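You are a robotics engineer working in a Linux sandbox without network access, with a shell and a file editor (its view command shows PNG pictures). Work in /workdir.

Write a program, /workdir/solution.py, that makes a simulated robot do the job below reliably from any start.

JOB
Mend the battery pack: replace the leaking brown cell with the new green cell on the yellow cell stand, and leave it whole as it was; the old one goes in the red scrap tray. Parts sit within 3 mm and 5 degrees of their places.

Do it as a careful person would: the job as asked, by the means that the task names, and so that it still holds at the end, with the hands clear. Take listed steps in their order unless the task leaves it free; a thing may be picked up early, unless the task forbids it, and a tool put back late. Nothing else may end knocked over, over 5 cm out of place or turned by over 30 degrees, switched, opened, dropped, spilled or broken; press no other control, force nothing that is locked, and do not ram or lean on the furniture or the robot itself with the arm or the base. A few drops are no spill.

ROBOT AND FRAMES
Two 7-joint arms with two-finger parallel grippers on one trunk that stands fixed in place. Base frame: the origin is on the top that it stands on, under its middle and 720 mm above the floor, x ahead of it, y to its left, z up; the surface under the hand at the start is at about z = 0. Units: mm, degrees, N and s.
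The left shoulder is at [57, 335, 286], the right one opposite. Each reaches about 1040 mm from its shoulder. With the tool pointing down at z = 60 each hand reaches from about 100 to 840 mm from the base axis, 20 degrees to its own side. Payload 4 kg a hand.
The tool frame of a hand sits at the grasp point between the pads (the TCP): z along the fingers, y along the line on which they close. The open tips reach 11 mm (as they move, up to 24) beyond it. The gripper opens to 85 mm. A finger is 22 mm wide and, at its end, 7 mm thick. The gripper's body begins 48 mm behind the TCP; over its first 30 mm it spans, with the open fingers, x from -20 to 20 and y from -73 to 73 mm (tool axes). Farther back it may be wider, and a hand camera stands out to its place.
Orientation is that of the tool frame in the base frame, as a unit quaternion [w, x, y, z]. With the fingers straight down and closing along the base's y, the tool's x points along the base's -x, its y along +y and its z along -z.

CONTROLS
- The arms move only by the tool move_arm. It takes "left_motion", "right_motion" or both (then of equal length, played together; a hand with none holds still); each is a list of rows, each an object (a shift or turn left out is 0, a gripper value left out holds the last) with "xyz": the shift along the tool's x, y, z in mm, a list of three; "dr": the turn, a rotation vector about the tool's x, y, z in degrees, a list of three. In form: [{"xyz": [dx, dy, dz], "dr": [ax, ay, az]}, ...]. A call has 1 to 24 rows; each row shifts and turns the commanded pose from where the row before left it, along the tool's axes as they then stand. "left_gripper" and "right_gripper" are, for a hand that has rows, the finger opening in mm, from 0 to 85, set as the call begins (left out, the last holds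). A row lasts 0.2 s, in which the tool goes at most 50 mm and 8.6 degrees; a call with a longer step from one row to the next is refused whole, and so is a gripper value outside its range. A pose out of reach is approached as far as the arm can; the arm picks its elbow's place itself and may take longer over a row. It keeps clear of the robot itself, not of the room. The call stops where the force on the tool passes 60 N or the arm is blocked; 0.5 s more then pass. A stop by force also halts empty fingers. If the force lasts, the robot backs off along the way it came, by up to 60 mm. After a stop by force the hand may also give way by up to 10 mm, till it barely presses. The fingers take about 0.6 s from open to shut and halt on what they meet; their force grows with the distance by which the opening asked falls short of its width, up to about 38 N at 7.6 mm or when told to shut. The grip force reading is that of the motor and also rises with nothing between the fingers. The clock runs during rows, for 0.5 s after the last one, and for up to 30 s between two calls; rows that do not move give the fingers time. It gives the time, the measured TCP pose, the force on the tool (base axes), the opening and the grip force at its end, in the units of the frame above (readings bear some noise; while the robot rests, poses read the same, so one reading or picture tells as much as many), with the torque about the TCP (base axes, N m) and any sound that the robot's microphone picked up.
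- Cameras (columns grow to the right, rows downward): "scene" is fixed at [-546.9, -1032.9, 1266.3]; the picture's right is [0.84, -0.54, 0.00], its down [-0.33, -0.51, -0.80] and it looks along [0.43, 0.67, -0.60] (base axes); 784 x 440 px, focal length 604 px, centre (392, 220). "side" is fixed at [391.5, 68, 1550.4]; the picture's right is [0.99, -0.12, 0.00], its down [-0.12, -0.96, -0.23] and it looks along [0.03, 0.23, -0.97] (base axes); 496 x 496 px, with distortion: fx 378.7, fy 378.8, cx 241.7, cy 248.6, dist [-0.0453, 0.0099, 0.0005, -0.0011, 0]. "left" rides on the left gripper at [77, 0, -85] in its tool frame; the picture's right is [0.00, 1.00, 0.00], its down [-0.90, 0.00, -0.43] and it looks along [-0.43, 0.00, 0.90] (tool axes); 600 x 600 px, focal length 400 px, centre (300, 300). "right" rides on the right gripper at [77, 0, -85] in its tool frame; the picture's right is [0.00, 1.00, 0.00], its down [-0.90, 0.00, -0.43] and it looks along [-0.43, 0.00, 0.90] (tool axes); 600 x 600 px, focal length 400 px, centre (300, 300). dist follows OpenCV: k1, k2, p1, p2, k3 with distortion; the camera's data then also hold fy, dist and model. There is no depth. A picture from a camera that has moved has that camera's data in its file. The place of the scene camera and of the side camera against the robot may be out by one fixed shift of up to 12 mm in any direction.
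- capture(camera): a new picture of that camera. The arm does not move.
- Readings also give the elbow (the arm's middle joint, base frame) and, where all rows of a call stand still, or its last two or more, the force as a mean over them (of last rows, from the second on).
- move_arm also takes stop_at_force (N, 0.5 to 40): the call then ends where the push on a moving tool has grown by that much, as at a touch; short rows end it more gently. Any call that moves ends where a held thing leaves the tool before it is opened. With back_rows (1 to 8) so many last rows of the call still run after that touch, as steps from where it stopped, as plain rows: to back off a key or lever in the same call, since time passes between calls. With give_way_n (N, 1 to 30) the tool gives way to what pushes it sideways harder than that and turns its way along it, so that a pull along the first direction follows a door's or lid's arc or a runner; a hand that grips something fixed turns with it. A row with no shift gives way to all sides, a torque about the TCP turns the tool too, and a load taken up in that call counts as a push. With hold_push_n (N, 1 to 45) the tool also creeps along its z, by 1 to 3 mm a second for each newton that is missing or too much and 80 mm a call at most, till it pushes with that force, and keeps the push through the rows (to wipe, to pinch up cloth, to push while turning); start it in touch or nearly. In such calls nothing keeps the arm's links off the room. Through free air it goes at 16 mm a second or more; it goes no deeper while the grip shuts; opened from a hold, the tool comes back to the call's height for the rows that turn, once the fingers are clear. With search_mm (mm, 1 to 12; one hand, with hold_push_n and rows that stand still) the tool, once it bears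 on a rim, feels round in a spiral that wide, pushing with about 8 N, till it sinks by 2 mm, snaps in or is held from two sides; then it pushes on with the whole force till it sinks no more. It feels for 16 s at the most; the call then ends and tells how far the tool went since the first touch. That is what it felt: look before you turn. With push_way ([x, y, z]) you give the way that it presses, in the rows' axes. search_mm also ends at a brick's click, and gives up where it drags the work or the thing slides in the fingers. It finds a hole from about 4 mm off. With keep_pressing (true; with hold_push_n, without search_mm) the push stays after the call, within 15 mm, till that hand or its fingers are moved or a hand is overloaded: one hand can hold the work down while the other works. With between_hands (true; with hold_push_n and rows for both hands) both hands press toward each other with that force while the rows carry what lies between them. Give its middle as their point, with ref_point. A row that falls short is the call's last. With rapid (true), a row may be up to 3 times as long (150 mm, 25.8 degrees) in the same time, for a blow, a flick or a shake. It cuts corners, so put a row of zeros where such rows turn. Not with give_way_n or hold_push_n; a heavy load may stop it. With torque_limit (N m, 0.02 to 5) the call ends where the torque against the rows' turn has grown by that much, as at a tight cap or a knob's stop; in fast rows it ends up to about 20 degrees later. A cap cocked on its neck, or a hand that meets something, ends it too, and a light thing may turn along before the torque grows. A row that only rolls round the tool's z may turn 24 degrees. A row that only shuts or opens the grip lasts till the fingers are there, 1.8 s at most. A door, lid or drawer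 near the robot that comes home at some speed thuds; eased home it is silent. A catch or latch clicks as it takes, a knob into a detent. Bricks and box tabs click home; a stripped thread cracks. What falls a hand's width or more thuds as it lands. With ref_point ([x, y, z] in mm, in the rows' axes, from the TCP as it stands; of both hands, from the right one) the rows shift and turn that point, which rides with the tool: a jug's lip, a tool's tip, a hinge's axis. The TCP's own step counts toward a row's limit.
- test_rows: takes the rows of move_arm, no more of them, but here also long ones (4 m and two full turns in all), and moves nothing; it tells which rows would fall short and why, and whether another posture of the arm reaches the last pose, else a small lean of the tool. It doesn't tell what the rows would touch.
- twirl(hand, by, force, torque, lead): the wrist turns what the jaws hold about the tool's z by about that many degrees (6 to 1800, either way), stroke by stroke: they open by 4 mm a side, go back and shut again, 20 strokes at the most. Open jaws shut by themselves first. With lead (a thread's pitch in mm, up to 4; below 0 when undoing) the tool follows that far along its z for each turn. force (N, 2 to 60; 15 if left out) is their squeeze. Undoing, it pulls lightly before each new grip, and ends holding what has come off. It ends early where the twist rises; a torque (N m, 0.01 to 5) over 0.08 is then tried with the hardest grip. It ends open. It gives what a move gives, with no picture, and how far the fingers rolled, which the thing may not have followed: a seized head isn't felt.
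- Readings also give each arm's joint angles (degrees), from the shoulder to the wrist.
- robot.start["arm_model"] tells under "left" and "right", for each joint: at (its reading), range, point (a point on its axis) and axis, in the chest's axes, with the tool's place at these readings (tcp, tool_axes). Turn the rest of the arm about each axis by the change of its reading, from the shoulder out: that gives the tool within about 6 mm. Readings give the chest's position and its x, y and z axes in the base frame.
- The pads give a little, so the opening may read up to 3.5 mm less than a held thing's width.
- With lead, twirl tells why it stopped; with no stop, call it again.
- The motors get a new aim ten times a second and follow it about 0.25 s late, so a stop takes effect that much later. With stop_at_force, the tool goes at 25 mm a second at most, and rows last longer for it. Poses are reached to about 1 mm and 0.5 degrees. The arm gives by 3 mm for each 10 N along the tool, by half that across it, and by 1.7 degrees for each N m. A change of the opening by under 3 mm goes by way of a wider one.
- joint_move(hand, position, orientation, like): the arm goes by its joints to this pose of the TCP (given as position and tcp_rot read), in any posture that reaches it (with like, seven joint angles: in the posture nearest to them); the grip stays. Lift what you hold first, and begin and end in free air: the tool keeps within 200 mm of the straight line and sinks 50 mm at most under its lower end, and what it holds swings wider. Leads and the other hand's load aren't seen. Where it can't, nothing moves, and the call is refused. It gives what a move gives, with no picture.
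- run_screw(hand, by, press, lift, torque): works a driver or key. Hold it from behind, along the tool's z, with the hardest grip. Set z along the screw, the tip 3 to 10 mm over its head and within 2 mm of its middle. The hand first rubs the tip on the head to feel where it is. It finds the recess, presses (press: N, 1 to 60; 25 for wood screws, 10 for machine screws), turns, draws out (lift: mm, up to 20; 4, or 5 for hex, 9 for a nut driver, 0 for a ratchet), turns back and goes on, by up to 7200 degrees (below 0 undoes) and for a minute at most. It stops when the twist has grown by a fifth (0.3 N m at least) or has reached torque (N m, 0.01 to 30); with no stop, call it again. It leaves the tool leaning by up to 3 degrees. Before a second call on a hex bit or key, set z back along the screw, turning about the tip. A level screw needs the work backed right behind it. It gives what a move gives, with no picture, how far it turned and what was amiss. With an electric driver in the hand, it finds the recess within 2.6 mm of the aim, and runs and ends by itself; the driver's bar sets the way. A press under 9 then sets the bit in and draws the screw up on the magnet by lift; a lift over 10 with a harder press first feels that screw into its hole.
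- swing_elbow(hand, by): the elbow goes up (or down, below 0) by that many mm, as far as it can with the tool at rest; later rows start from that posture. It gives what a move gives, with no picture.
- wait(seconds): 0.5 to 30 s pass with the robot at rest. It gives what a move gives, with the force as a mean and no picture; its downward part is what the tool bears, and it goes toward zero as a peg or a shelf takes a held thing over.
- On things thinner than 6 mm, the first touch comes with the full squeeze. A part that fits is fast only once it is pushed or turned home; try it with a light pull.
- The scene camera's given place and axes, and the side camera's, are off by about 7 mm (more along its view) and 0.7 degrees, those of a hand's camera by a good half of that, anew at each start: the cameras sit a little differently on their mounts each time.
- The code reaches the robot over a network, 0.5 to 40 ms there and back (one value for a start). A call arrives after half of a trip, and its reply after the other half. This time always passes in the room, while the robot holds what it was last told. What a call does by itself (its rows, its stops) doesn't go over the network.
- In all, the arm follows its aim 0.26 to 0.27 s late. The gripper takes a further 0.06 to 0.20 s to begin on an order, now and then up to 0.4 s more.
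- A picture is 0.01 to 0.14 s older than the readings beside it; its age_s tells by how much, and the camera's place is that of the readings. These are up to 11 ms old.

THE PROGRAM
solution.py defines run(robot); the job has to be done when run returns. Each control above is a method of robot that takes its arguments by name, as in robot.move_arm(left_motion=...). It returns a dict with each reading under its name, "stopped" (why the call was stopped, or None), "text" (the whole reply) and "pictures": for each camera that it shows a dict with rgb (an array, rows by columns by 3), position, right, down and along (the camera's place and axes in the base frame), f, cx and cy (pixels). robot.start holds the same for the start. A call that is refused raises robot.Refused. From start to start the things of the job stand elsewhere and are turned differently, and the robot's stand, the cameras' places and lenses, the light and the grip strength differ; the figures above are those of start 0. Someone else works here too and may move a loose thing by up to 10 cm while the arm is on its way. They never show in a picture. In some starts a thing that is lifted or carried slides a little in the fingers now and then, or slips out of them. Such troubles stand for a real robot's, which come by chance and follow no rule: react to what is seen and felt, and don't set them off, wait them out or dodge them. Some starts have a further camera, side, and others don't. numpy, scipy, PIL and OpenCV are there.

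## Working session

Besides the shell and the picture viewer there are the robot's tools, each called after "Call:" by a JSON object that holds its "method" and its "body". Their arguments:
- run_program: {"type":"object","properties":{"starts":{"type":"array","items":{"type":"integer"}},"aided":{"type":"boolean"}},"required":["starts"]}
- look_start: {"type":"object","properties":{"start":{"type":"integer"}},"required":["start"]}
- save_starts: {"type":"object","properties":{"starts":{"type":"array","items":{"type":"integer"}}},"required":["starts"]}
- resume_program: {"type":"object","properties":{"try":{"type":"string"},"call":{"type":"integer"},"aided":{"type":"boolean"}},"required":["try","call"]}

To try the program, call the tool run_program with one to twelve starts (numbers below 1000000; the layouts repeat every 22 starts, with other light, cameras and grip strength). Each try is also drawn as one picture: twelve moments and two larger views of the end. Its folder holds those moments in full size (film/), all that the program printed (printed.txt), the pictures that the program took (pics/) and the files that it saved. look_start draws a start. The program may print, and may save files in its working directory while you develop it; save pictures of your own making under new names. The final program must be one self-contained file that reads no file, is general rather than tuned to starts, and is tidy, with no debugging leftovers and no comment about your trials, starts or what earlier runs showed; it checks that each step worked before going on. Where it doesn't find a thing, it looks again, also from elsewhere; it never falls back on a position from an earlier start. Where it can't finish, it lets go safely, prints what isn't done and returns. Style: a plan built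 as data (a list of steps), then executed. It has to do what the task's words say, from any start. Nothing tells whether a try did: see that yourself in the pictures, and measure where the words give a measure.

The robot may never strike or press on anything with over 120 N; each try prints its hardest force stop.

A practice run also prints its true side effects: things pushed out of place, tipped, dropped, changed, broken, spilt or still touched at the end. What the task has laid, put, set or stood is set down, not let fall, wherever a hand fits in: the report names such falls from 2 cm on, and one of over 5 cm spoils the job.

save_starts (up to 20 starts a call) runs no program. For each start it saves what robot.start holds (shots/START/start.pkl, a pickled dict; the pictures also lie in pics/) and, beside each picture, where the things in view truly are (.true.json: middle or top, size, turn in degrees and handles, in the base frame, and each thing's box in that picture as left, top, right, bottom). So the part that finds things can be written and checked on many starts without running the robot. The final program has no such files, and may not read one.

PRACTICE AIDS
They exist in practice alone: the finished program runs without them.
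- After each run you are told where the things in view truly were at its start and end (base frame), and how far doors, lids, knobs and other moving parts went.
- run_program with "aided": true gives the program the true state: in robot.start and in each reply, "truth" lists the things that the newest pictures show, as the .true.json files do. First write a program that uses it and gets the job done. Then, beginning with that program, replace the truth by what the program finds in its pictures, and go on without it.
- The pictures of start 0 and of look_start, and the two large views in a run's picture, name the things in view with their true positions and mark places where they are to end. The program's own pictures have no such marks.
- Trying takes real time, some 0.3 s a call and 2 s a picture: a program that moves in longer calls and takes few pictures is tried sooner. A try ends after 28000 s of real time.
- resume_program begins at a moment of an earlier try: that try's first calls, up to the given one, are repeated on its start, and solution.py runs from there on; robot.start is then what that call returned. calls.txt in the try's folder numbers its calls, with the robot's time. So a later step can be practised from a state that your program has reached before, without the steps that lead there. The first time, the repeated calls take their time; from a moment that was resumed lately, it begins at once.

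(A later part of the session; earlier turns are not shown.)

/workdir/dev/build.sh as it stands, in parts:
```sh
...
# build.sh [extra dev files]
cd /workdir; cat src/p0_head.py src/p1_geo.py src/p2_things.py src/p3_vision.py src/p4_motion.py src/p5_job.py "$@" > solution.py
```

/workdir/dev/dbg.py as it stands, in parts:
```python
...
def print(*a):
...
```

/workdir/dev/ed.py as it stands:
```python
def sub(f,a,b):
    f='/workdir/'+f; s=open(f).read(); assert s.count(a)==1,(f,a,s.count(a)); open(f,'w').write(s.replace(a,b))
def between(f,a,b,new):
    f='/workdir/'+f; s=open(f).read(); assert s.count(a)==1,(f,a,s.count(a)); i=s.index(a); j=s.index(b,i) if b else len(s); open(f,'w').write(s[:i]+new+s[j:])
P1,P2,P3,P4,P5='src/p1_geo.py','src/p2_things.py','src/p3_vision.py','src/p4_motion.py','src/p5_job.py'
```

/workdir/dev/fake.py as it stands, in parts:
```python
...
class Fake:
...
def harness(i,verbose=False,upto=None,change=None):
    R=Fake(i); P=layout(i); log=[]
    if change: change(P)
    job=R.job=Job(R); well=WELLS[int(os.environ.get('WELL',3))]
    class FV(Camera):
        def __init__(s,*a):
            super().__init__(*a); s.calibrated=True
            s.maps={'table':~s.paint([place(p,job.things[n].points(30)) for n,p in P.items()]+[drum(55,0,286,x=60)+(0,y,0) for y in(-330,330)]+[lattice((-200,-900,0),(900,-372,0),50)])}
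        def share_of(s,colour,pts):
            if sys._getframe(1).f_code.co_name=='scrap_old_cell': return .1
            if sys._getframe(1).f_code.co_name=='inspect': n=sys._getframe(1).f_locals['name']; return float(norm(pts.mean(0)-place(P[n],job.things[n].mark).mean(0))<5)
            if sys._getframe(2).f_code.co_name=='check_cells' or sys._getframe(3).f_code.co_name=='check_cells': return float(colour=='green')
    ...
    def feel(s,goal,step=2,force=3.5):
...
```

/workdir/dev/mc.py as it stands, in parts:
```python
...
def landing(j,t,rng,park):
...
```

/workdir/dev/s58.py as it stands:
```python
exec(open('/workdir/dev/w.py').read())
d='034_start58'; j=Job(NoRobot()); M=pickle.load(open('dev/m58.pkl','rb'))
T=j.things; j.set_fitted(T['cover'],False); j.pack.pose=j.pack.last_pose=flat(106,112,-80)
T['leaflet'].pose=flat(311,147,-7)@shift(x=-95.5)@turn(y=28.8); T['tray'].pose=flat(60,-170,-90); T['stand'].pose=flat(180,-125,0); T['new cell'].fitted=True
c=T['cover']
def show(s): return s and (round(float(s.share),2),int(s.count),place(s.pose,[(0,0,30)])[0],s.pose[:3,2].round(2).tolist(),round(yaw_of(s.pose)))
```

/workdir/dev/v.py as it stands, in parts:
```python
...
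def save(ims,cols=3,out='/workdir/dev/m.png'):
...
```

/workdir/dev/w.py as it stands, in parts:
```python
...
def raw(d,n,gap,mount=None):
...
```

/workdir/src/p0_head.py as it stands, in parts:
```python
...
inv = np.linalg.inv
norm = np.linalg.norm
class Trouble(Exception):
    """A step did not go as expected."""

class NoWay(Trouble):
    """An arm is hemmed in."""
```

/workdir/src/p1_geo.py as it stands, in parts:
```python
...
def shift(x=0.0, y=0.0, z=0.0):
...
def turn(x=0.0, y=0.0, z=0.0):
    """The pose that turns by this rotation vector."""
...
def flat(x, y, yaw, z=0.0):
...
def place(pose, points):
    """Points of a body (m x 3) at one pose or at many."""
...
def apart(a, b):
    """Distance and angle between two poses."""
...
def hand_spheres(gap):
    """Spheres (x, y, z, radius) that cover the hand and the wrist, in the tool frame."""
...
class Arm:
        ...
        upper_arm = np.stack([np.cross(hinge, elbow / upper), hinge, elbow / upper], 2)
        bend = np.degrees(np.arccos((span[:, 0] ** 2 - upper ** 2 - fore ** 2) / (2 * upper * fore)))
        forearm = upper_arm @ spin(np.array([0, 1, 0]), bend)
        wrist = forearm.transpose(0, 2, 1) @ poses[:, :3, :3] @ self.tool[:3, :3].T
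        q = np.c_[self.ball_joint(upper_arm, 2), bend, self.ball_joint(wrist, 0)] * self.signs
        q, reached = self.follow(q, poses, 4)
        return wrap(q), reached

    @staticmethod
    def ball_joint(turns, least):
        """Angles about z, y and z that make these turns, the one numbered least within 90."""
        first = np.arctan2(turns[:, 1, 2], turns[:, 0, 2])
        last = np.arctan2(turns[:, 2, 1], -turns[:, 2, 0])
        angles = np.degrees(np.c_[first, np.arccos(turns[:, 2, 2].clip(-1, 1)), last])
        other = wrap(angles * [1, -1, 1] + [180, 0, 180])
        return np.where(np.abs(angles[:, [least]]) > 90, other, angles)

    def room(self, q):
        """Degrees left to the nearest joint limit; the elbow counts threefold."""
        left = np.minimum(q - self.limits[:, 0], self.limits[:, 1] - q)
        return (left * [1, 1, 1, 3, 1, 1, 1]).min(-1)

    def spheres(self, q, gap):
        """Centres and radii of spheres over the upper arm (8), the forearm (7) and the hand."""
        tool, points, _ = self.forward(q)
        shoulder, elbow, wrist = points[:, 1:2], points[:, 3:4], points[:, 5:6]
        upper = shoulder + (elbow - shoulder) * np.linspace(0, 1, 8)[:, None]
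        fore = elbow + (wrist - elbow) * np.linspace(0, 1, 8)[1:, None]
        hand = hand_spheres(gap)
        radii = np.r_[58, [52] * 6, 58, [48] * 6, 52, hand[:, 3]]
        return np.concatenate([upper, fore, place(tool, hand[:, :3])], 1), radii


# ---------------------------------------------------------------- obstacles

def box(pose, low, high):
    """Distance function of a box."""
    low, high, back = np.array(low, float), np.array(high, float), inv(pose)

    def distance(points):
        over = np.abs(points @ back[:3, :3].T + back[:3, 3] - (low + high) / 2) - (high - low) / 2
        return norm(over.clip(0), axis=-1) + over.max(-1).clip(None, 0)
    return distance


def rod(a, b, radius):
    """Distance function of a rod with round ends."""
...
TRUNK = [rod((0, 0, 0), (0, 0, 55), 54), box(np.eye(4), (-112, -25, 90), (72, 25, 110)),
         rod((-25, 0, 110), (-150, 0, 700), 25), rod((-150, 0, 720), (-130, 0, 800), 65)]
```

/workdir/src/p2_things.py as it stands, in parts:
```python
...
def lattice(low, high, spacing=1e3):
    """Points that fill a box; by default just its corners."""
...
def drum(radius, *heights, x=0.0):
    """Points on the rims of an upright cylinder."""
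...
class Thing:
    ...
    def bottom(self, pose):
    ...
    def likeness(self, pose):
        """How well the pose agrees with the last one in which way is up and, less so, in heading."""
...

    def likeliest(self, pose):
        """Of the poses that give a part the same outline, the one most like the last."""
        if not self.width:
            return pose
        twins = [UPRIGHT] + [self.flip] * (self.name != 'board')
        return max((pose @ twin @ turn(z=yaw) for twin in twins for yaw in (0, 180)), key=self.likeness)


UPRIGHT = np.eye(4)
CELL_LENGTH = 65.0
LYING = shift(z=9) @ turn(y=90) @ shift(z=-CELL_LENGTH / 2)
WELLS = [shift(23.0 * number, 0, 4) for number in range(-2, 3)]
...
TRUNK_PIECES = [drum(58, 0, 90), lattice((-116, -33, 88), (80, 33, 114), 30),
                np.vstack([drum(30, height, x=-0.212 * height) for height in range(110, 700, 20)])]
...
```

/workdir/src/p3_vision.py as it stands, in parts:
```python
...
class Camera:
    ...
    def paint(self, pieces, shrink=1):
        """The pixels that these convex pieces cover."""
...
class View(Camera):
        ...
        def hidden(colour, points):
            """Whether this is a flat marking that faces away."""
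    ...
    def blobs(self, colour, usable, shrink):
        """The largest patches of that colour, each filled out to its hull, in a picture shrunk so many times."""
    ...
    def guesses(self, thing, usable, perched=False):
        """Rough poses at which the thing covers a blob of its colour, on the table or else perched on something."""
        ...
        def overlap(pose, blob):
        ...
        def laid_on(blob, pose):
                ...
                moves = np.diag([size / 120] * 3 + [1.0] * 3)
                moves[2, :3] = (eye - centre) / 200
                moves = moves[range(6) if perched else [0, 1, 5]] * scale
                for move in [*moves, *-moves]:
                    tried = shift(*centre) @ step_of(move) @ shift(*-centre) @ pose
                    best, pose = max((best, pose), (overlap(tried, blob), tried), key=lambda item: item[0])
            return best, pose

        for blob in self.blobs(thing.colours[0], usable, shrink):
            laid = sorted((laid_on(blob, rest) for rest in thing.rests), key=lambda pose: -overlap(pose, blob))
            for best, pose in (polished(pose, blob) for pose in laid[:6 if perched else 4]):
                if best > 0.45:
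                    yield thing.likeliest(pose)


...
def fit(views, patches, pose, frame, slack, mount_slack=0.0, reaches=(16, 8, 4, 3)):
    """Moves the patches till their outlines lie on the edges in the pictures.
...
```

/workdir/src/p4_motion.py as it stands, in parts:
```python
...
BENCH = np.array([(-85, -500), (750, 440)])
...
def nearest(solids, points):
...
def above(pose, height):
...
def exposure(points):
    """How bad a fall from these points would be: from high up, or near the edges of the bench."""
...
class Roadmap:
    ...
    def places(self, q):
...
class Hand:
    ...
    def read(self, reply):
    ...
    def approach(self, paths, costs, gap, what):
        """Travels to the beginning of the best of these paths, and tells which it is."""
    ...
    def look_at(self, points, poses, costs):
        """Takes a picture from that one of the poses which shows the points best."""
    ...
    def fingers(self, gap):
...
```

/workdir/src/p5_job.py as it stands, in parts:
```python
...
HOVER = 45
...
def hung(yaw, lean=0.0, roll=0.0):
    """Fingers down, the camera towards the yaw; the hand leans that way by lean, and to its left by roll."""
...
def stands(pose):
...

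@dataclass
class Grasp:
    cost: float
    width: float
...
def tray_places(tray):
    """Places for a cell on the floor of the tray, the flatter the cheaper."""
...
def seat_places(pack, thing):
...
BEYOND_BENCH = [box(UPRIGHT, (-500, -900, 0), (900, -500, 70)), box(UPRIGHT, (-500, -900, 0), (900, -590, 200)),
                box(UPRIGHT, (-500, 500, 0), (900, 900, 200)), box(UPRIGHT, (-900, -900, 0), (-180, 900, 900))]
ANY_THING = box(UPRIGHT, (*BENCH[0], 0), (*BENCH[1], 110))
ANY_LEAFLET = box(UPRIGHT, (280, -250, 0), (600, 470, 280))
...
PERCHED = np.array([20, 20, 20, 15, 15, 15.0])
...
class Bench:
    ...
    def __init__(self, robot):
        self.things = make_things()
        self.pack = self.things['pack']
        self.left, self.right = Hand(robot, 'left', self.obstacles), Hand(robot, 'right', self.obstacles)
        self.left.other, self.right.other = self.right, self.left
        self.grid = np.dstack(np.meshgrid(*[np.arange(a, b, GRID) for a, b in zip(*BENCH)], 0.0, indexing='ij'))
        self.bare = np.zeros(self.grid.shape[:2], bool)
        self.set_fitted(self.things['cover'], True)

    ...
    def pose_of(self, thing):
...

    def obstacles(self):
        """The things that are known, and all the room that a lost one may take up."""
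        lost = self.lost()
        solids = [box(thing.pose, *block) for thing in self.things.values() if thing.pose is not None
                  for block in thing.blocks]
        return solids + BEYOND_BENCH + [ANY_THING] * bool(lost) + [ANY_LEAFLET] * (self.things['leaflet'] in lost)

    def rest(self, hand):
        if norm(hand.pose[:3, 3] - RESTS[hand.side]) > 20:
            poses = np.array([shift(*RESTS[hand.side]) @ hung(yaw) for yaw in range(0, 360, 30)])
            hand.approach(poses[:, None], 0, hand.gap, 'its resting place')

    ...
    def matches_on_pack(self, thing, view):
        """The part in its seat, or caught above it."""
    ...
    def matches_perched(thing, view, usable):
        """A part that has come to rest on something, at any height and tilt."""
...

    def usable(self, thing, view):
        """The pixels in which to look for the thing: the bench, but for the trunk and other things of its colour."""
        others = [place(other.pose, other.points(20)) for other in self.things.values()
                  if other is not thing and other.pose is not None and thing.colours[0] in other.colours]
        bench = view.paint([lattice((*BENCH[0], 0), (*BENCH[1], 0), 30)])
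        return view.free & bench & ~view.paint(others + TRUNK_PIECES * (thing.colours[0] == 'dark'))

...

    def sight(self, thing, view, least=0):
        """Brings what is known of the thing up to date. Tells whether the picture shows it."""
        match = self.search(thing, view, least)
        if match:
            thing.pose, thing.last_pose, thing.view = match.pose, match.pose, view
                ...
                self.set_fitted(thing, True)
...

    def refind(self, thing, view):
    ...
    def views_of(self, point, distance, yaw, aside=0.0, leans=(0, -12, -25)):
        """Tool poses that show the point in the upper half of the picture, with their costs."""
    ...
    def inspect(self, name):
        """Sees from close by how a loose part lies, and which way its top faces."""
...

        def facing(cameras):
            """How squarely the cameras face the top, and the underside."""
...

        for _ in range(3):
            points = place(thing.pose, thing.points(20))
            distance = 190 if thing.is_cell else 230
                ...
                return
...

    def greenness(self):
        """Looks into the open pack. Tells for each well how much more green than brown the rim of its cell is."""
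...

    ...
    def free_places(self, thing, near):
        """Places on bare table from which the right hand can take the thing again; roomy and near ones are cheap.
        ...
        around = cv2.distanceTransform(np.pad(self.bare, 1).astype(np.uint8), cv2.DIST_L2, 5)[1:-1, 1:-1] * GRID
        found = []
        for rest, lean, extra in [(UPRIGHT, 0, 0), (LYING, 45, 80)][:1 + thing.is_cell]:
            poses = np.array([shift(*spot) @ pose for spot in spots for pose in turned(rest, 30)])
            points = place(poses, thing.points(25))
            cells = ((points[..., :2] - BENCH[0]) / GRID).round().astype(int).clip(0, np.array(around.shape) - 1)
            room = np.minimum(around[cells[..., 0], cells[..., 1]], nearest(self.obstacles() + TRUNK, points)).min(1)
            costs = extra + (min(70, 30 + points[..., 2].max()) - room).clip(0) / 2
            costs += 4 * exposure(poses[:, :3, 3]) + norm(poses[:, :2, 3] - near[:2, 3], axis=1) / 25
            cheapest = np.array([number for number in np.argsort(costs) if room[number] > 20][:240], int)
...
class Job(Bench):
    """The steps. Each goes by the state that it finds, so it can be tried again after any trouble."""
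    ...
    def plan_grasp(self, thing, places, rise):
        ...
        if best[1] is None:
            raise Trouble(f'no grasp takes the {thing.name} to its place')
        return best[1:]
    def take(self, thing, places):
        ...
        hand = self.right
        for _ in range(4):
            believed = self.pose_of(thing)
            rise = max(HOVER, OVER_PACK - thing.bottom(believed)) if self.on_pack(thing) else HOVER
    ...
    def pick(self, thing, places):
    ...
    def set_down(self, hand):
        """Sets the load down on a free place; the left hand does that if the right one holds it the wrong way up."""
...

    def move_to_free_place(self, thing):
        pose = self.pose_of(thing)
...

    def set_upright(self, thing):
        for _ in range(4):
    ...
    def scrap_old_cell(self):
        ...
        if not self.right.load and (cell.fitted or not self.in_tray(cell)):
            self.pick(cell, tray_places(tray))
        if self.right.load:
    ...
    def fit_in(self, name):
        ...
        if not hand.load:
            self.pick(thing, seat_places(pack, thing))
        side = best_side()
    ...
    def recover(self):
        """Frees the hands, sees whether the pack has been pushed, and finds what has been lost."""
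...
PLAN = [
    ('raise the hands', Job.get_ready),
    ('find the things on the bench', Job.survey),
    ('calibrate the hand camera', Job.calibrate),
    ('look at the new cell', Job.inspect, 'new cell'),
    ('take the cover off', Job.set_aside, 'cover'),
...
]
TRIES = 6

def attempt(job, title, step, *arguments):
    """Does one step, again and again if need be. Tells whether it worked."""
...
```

View /workdir/dev/m.png

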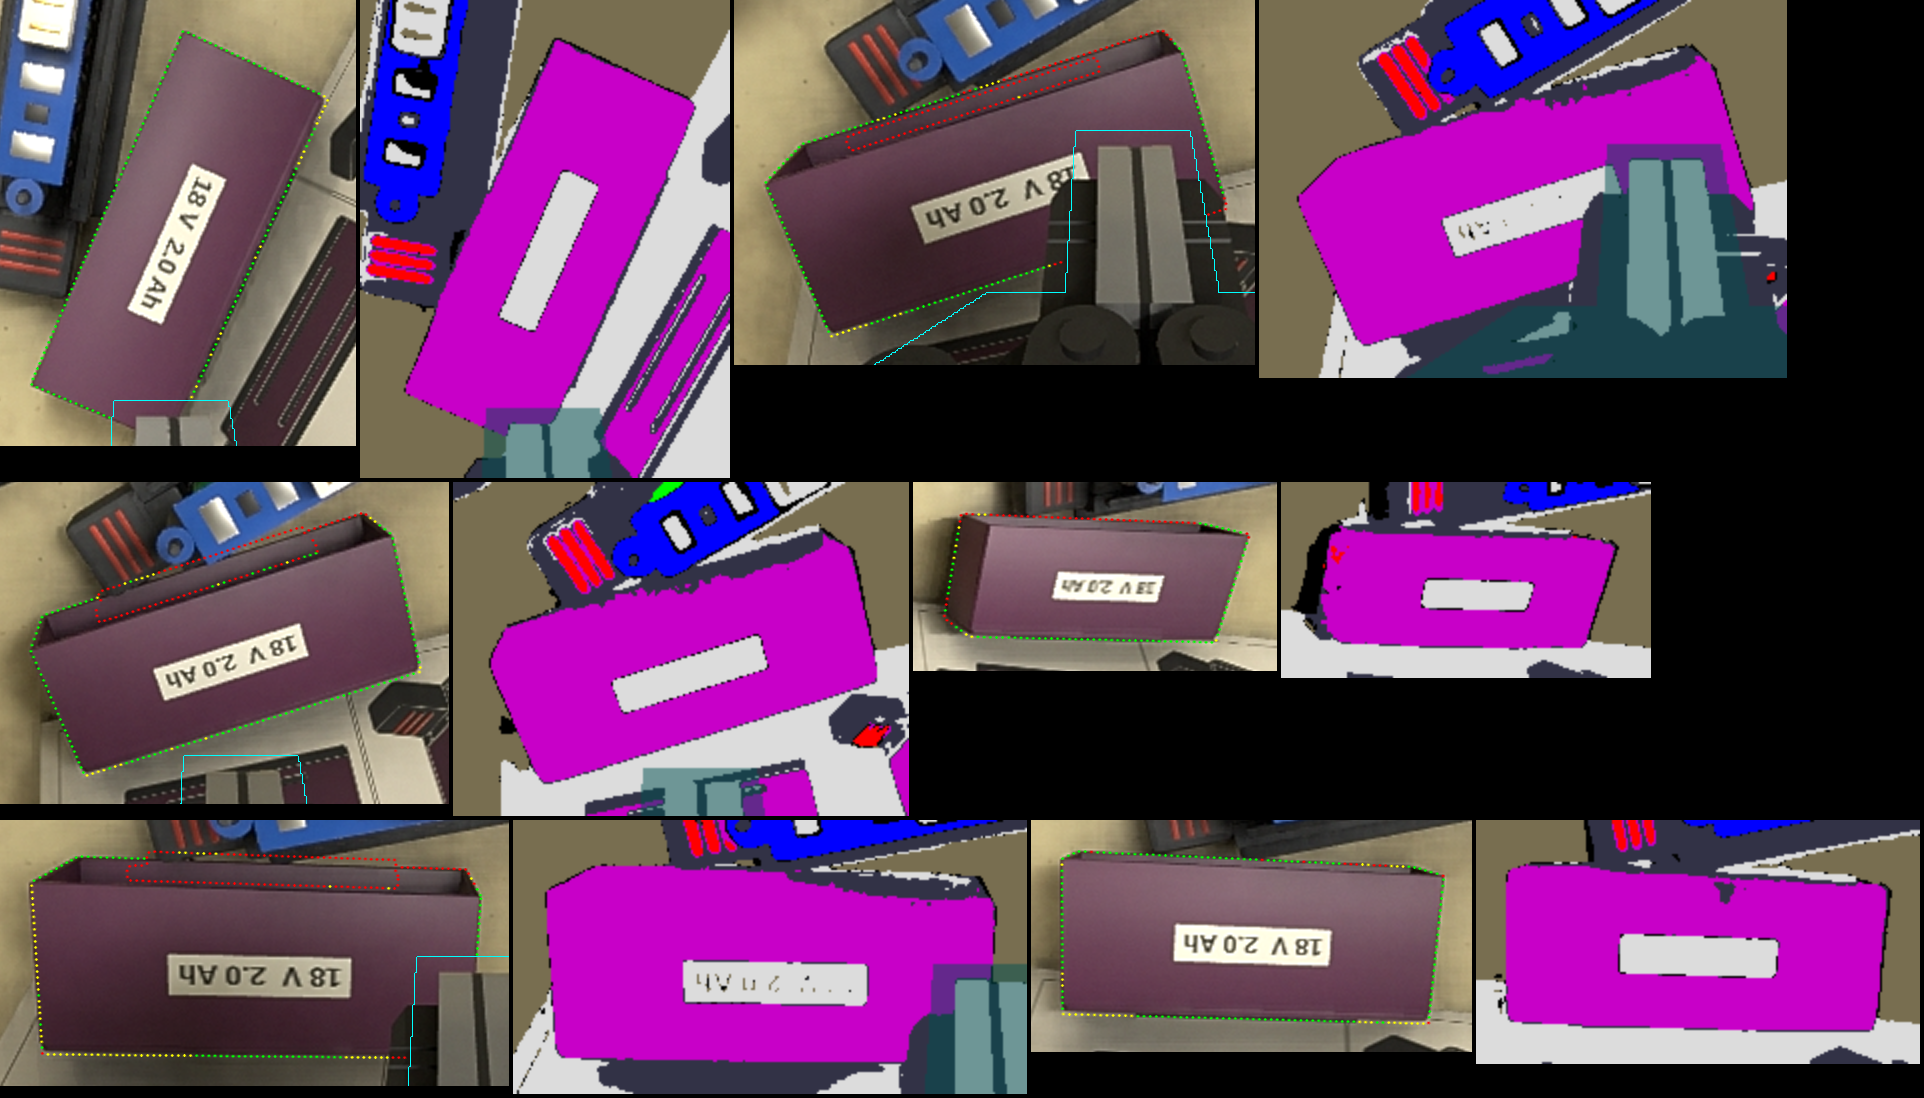

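```bash
cd /workdir; cat > dev/t.py <<'E'
exec(open('/workdir/dev/ed.py').read())
sub('src/p0_head.py','''class NoWay(Trouble):
    """An arm is hemmed in."""
''','''class NoWay(Trouble):
    """An arm is hemmed in."""


class NoGrasp(Trouble):
    """The fingers cannot get at a thing."""
''')
between(P2,"    def likeliest(self, pose):","\n\nUPRIGHT = np.eye",'''    def twins(self, pose):
        """The poses that give a part the same outline: either way up, each with the heading most like the last."""
        if not self.width:
            return [pose]
        ways_up = [UPRIGHT] + [self.flip] * (self.name != 'board')
        return [max((pose @ way @ turn(z=yaw) for yaw in (0, 180)), key=self.likeness) for way in ways_up]

    def solids(self):
        return [box(self.pose, *block) for block in self.blocks]
''')
between(P3,"        for blob in self.blobs(thing.colours[0], usable, shrink):","\n\n@dataclass",'''        found = []
        for blob in self.blobs(thing.colours[0], usable, shrink):
            laid = sorted((laid_on(blob, rest) for rest in thing.rests), key=lambda pose: -overlap(pose, blob))
            for best, pose in (polished(pose, blob) for pose in laid[:6 if perched else 4]):
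                if best > 0.45:
                    found += [twin for twin in thing.twins(pose) if all(max(apart(twin, other)) > 3 for other in found)]
        return found
''')
sub(P5,'''        self.pack = self.things['pack']
''','''        self.pack = self.things['pack']
        self.pushed = None      # a thing that does not count as an obstacle
''')
between(P5,"    def obstacles(self):","    def rest(self",'''    def others(self, thing):
        """All other things whose places are known."""
        return [other for other in self.things.values() if other is not thing and other.pose is not None]

    def surroundings(self, thing):
        return [solid for other in self.others(thing) for solid in other.solids()] + BEYOND_BENCH

    def obstacles(self):
        """The things that are known, and all the room that a lost one may take up."""
        lost = self.lost()
        return self.surroundings(self.pushed) + [ANY_THING] * bool(lost) + [ANY_LEAFLET] * (self.things['leaflet'] in lost)

''')
between(P5,"    def usable(self, thing, view):","    def sight(self",'''    @staticmethod
    def matches_in_depth(thing, view):
        """A part that lies near where it was last seen, at the height and tilt on which both pictures agree."""
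        for twin in thing.twins(thing.pose):
            pose = fit([view, thing.view], thing.patches, twin, shift(*twin[:3, 3]), PERCHED / 4).pose
            match = fit([view], thing.patches, pose, pose, 0, reaches=(3,))
            if match.share > 0.55 and thing.bottom(pose) > -4:
                yield match

    def usable(self, thing, view):
        """The pixels in which to look for the thing: the bench, but for the trunk and other things of its colour."""
        colour = thing.colours[0]
        alike = [place(other.pose, other.points(20)) for other in self.others(thing) if colour in other.colours]
        bench = view.paint([lattice((*BENCH[0], 0), (*BENCH[1], 0), 30)])
        return view.free & bench & ~view.paint(alike + TRUNK_PIECES * (colour == 'dark'))

    def search(self, thing, view, least=0):
        """The best match of the thing, where it should be or else elsewhere, that has at least so many points."""
        def best():
            return max((match for match in matches if match.share > 0.45 and match.count >= max(least, thing.least)),
                       default=None, key=lambda match: match.merit * (1 + 0.25 * thing.likeness(match.pose)))

        def settled():
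            return best() and best().share > 0.8

        believed = thing.pose if thing.width else thing.last_pose
        matches = [] if believed is None else [self.match(thing, view, believed)]
        if not settled():
            usable = self.usable(thing, view)
            matches += [self.match(thing, view, pose) for pose in view.guesses(thing, usable)]
            matches += [match for match in self.matches_on_pack(thing, view) if match.share > 0.6]
            if thing.width and view.calibrated and not settled():
                matches += self.matches_perched(thing, view, usable)
                if believed is not None and thing.view not in (None, view):
                    matches += self.matches_in_depth(thing, view)
        return best()

''')
between(P5,"        for _ in range(3):\n            points = place(thing.pose, thing.points(20))","    def greenness(",'''        def hidden(cameras):
            """What share of the thing lies behind other things."""
            points = place(thing.pose, thing.points(70))
            sights = cameras[:, None, :3, 3] - points
            lines = points + np.arange(12, 150, 12)[:, None, None, None] * sights / norm(sights, axis=-1, keepdims=True)
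            return (nearest(self.surroundings(thing) + TRUNK, lines) < 0).any(0).mean(1)

        for _ in range(2):
            points = place(thing.pose, thing.points(20))
            distance = 190 if thing.is_cell else 230
            choices = [self.views_of(points.mean(0), distance, yaw, leans=(-12, 10, 25)) for yaw in range(0, 360, 90)]
            poses, costs = (np.concatenate(column) for column in zip(*choices))
            costs += 200 * (0.5 - facing(poses @ hand.mount).max(1)).clip(0) + 200 * hidden(poses @ hand.mount)
            view = hand.look_at(points, poses, costs)
            self.refind(thing, view)
            if thing.fitted:
                return
            if facing(view.pose).max() > 0.3:
                pose = self.match(thing, view, thing.pose @ (UPRIGHT, thing.flip)[facing(view.pose).argmax()]).pose
                if view.share_of('not ' + thing.colours[0], place(pose, thing.mark)) < 0.5:
                    pose = self.match(thing, view, pose @ thing.flip).pose
                thing.pose = thing.last_pose = pose
                return

''')
sub(P5,"raise Trouble(f'no grasp takes the {thing.name} to its place')","raise NoGrasp(f'no grasp takes the {thing.name} to its place')")
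sub(P5,'''@dataclass
class Places:''','''def pushes(thing, surroundings):
    """Paths of a shut hand that push the thing across the table into the open, with their costs."""
    points, spheres = place(thing.pose, thing.points(12)), hand_spheres(0)
    middle, ends = points.mean(0), place(thing.pose, thing.ends)
    heading = np.degrees(np.arctan2(*(ends[1] - ends[0])[1::-1]))
    paths, costs = [], []
    for slant in range(0, 360, 30):
        way = turn(z=heading + slant)[:3, 0]
        distances = np.arange(0, 201, 10)
        rooms = nearest(surroundings, points + distances[:, None, None] * way).min(1)
        prices = 3 * (45 - rooms).clip(0) + distances / 10 + 4 * exposure(middle + distances[:, None] * way)
        prices[(np.minimum.accumulate(rooms) < min(rooms[0], 0) - 3) | (distances < 40)] = np.inf
        if prices.min() == np.inf:
            continue
        for yaw, lean, roll in itertools.product(range(0, 360, 45), (0, -20, 20, -40), (0, -20, 20)):
            tool = hung(heading + slant + yaw, lean, roll)
            tips = place(tool, lattice((-11, -7, 24), (11, 7, 24)))
            tool = shift(*middle[:2] - tips.mean(0)[:2], max(middle[2] - 12, 3) - tips[:, 2].min()) @ tool
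            tools = np.array([shift(*-way * back) @ tool for back in range(160, 0, -4)])
            room = (nearest(thing.solids(), place(tools, spheres[:, :3])) - spheres[:, 3]).min(1)
            start = tools[max((room < 3).argmax() - 1, 0)]
            line = [shift(*way * far) @ start for far in np.linspace(0, distances[prices.argmin()] + 5, 4)]
            paths.append([above(line[0], HOVER), *line, above(line[-1], HOVER)])
            costs.append(prices.min() + 15 * (slant % 90 > 0) + 10 * (yaw % 90 > 0))
    return np.array(paths), np.array(costs)


@dataclass
class Places:''')
between(P5,"    def move_to_free_place(self, thing):","    def set_upright(",'''    def push_clear(self, thing):
        """Pushes a part that the fingers cannot get at into the open, and finds it again."""
        paths, costs = pushes(thing, self.surroundings(thing) + TRUNK)
        if not len(paths):
            raise Trouble(f'the {thing.name} is hemmed in')
        self.pushed = thing
        ease = {hand: hand.ease(paths, 0) - costs for hand in (self.right, self.left)}
        self.pushed = None
        hand = max(ease, key=lambda hand: ease[hand].max())
        self.rest(hand.other)
        hand.fingers(0)
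        _, start, *_, end, _ = paths[hand.approach(paths[:, :2], -ease[hand], 0, f'the {thing.name}')]
        if hand.feel(start, 4, 5):
            raise Trouble(f'the fingers met something on their way to the {thing.name}')
        hand.feel(end, 4, 6)
        thing.pose, thing.last_pose = None, hand.pose @ inv(start) @ thing.pose
        self.recover()

    def move_to_free_place(self, thing):
        pose = self.pose_of(thing)
        try:
            self.pick(thing, self.free_places(thing, pose) if stands(pose) or thing.is_cell else None)
        except NoGrasp:
            if thing.fitted:
                raise
            self.push_clear(thing)
        else:
            self.set_down(self.right)

    def fetch(self, thing, places):
        """Picks the thing up for one of the places. If no grasp will do that, it is moved for the next try."""
        try:
            self.pick(thing, places)
        except NoGrasp:
            if not thing.fitted:
                self.move_to_free_place(thing)
            raise

''')
sub(P5,'''        for _ in range(4):
            self.inspect(thing.name)''','''        for _ in range(5):
            self.inspect(thing.name)''')
sub(P5,"self.pick(cell, tray_places(tray))","self.fetch(cell, tray_places(tray))")
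sub(P5,"self.pick(thing, seat_places(pack, thing))","self.fetch(thing, seat_places(pack, thing))")
sub(P5,"TRIES = 6","TRIES = 8")
E
python3 dev/t.py; cat > dev/t.py <<'E'
exec(open('/workdir/dev/s58.py').read())
V={n:raw(d,n,0,M) for n in (213,215,218,223,225,227,229,233,236,238)}
for n,v in V.items():
    c.pose=None; c.last_pose=flat(200,50,-80,100); t=time.time(); print(n,show(j.search(c,v)),round(time.time()-t,1))
print('in turn'); c.last_pose=flat(200,50,-80,100)
for n,v in V.items():
    t=time.time(); m=j.search(c,v); j.sight(c,v); print(n,show(m),round(time.time()-t,1)/2)
t=time.time(); paths,costs=pushes(c,j.surroundings(c)+TRUNK); print(len(paths),time.time()-t)
j.pushed=c
for h in (j.right,j.left):
    e=h.ease(paths,0)-costs; k=e.argmax(); print(e.max(),costs[k],ps(paths[k,1]),paths[k,4,:3,3],time.time()-t)
E
python3 dev/t.py
```

```text
213 None 0.8
215 (0.91, 143, array([173.2,  50.5,  20.8]), [-1.0, 0.05, -0.0], -93) 0.3
218 None 0.8
223 None 0.7
225 None 1.1
227 (0.75, 93, array([173.5,  49.1,  26.7]), [-1.0, 0.07, -0.05], -94) 1.3
229 None 1.3
233 None 0.8
236 (0.72, 127, array([175.4,  43.6,  20.8]), [1.0, -0.03, 0.0], -92) 0.7
238 (0.8, 144, array([173. ,  48.8,  28.7]), [-1.0, 0.06, -0.03], -94) 0.9
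in turn
213 None 0.8
215 (0.91, 143, array([173.2,  50.5,  20.8]), [-1.0, 0.05, -0.0], -93) 0.3
218 (0.65, 157, array([173.2,  48.9,  27.6]), [1.0, -0.06, -0.01], -93) 0.8
223 (0.75, 133, array([173.4,  49. ,  27. ]), [1.0, -0.06, 0.02], -93) 0.8
225 (0.8, 138, array([173.3,  49.1,  26.6]), [1.0, -0.06, 0.07], -94) 1.15
227 (0.75, 92, array([174. ,  49.1,  26.6]), [1.0, -0.07, 0.07], -94) 1.35
229 (0.64, 83, array([173.4,  49.1,  27.9]), [1.0, -0.07, 0.03], -94) 1.4
233 (0.65, 156, array([173.7,  49.2,  27.6]), [1.0, -0.07, -0.01], -94) 0.85
236 (0.73, 132, array([172.4,  49.1,  28.1]), [1.0, -0.05, 0.03], -93) 0.8
238 (0.84, 148, array([173.4,  48.9,  28.1]), [1.0, -0.06, 0.03], -94) 0.0
288 0.29810500144958496
-105.42914968756838 152.39362387005667 [169.7 -43.1  40.2 131.1 123.3  -0. ] [182.3 161.6  40.2] 0.5606040954589844
-106.36157214183503 152.39362387005667 [ 169.5  -47.3   42.5 -112.6  119.7   19.8] [182.  157.4  42.5] 0.7825939655303955
```

```bash
cd /workdir; sed -i 's/    job=R.job=Job(R); well=/    job=R.job=Job(R); job.P=P; job.log=log; job.R=R; well=/' dev/fake.py; cat > dev/mc2.py <<'E'
exec(open('/workdir/dev/mc.py').read().split("if __name__=='__main__':\n  for i in map")[0])
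_rec=Job.recover
def rec(s):
    for t in s.lost():
        if t.last_pose is not None: s.P[t.name]=t.last_pose; s.log.append('push>%.0f,%.0f'%tuple(place(t.last_pose,t.points()).mean(0)[:2]))
    _rec(s)
Job.recover=rec
def snap(j):
    objs=[j.left,j.right,*j.things.values(),j.R]; S=[{k:(dict(v) if isinstance(v,dict) and k in('q','gap') else v) for k,v in o.__dict__.items()} for o in objs]; P=dict(j.P)
    def back():
        for o,s in zip(objs,S): o.__dict__.update({k:(dict(v) if isinstance(v,dict) and k in('q','gap') else v) for k,v in s.items()})
        j.P.clear(); j.P.update(P); j.log.clear()
    return back
def trials(i,n,only=None):
    j=harness(i,upto=8); rng=np.random.default_rng(i); steps={st[2]:st for st in PLAN if st[1] is Job.fit_in}
    for name in ('new cell','board','cover'):
        t=j.things[name]; home=t.pose.copy(); back=snap(j)
        for k in range(n):
            kind,pose=landing(j,t,rng,home[:2,3])
            if only and only!=(name.split()[-1],k): continue
            j.log.clear(); t.pose=t.last_pose=j.P[name]=pose; t0=time.time(); t1=j.R.t
            ok=attempt(j,*steps[name]); m=place(pose,t.points()).mean(0)
            builtins.print('MC',i,name.split()[-1],k,kind,'ok' if ok else 'NO',m[:2],place(inv(j.pack.pose),[m])[0,:2],f'cpu{time.time()-t0:.0f} sim{j.R.t-t1:.0f}',' '.join(x.split(': ')[-1] if x.startswith('!!') else x for x in j.log),flush=True)
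            if only: return j
            back()
        attempt(j,*steps[name])
if __name__=='__main__':
  for i in map(int,sys.argv[2:]): trials(i,int(sys.argv[1]))
E
(timeout 560 python3 dev/mc2.py 4 0 2 4 6 8 10 12 14 16 18 20 > dev/fa.txt 2>&1 & timeout 560 python3 dev/mc2.py 4 1 3 5 7 9 11 13 15 17 19 21 > dev/fb.txt 2>&1; wait); cat dev/fa.txt dev/fb.txt | grep ^MC | awk '{print $3,$5,$6}' | sort | uniq -c; grep -h -A25 Traceback dev/f[ab].txt | tail -12;  grep -h "^MC.* NO" dev/f[ab].txt | cut -c1-250
```

```text
      2 board down NO
     10 board down ok
      5 board side ok
     15 board up ok
      4 cell lying NO
     28 cell lying ok
      5 cover down ok
      1 cover side NO
      8 cover side ok
     16 cover up ok
MC 4 cell 2 lying NO [ 13. 267.] [-96.  26.] cpu26 sim121 the right hand cannot reach the new cell the right hand cannot reach the new cell the right hand cannot reach the new cell the right hand cannot reach the new cell the right hand cannot reach 
MC 4 cell 3 lying NO [51. 68.] [  -8. -156.] cpu28 sim150 push>97,39 the right hand cannot reach the new cell the right hand cannot reach the new cell the right hand cannot reach the new cell the right hand cannot reach the new cell the right hand ca
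MC 4 board 2 down NO [135. 255.] [25. 46.] cpu15 sim89 the right hand cannot reach the board the right hand cannot reach the board the right hand cannot reach the board the right hand cannot reach the board the right hand cannot reach the board the r
MC 6 cell 2 lying NO [ 13. 281.] [-104.   46.] cpu32 sim125 the right hand cannot reach the new cell the right hand cannot reach the new cell the right hand cannot reach the new cell the right hand cannot reach the new cell the right hand cannot reac
MC 6 cover 3 side NO [ 81. 274.] [-38.  63.] cpu18 sim92 the right hand cannot reach the cover the right hand cannot reach the cover the right hand cannot reach the cover the right hand cannot reach the cover the right hand cannot reach the cover the
MC 3 cell 0 lying NO [135. 337.] [-151.  -34.] cpu50 sim141 push>100,365 the right hand cannot reach the new cell the right hand cannot reach the new cell the right hand cannot reach the new cell the right hand cannot reach the new cell the right han
MC 5 board 2 down NO [85. 19.] [ 41. -38.] cpu13 sim70 the right hand cannot reach the board the right hand cannot reach the board the right hand cannot reach the board the right hand cannot reach the board the right hand cannot reach the board the r
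```

```bash
cd /workdir; cat > dev/mcplot.py <<'E'
exec(open('/workdir/dev/mc2.py').read().split("if __name__=='__main__':\n  for i in map")[0])
from PIL import Image
def plot(j,extra=()):
    im=np.full((600,520,3),255,np.uint8); px=lambda p:np.c_[p[:,0]+100,420-p[:,1]].astype(np.int32)
    col=dict(pack=(0,0,0),cover=(160,0,160),board=(0,0,255),tray=(255,0,0),stand=(200,200,0),leaflet=(150,150,150))
    for n,t in j.things.items():
        if t.pose is not None:
            for b in t.blocks: cv2.polylines(im,[cv2.convexHull(px(place(t.pose,lattice(*b))))],True,col.get(n,(0,160,0)),1)
    for p in (drum(54,0),lattice((-112,-25,0),(72,25,0)),drum(55,0)+j.left.arm.shoulder): cv2.polylines(im,[cv2.convexHull(px(p))],True,(255,120,0),1)
    for a,b in extra: cv2.arrowedLine(im,*map(tuple,px(np.array([a,b])).tolist()),(0,200,200),1,tipLength=.05)
    return im
if __name__=='__main__':
    TRIES=1; ims=[]
    for a in sys.argv[2:]:
        i,name,k=a.split(','); j=trials(int(i),int(sys.argv[1]),(name,int(k))); t=j.things['new cell' if name=='cell' else name]
        ex=[]
        if t.pose is not None:
            paths,costs=pushes(t,j.surroundings(t)+TRUNK)[:2]; ex=[(p[1,:3,3],p[-2,:3,3]) for p in paths if p[1,2,2]<-.99]
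        ims.append(plot(j,ex))
    while len(ims)%4: ims.append(ims[0]*0)
    Image.fromarray(np.vstack([np.hstack(ims[k:k+4]) for k in range(0,len(ims),4)])).save('/workdir/dev/m.png')
E
python3 dev/mcplot.py 4 4,cell,2 4,cell,3 4,board,2 6,cell,2 6,cover,3 3,cell,0 5,board,2 | grep ^MC | cut -c1-200
```

```text
MC 4 cell 2 lying NO [ 13. 267.] [-96.  26.] cpu3 sim8 the right hand cannot reach the new cell
MC 4 cell 3 lying NO [51. 68.] [  -8. -156.] cpu7 sim35 push>97,39 the right hand cannot reach the new cell
MC 4 board 2 down NO [135. 255.] [25. 46.] cpu2 sim4 the right hand cannot reach the board
MC 6 cell 2 lying NO [ 13. 281.] [-104.   46.] cpu4 sim12 the right hand cannot reach the new cell
MC 6 cover 3 side NO [ 81. 274.] [-38.  63.] cpu3 sim5 the right hand cannot reach the cover
MC 3 cell 0 lying NO [135. 337.] [-151.  -34.] cpu11 sim38 push>100,365 the right hand cannot reach the new cell
MC 5 board 2 down NO [85. 19.] [ 41. -38.] cpu1 sim2 the right hand cannot reach the board
```

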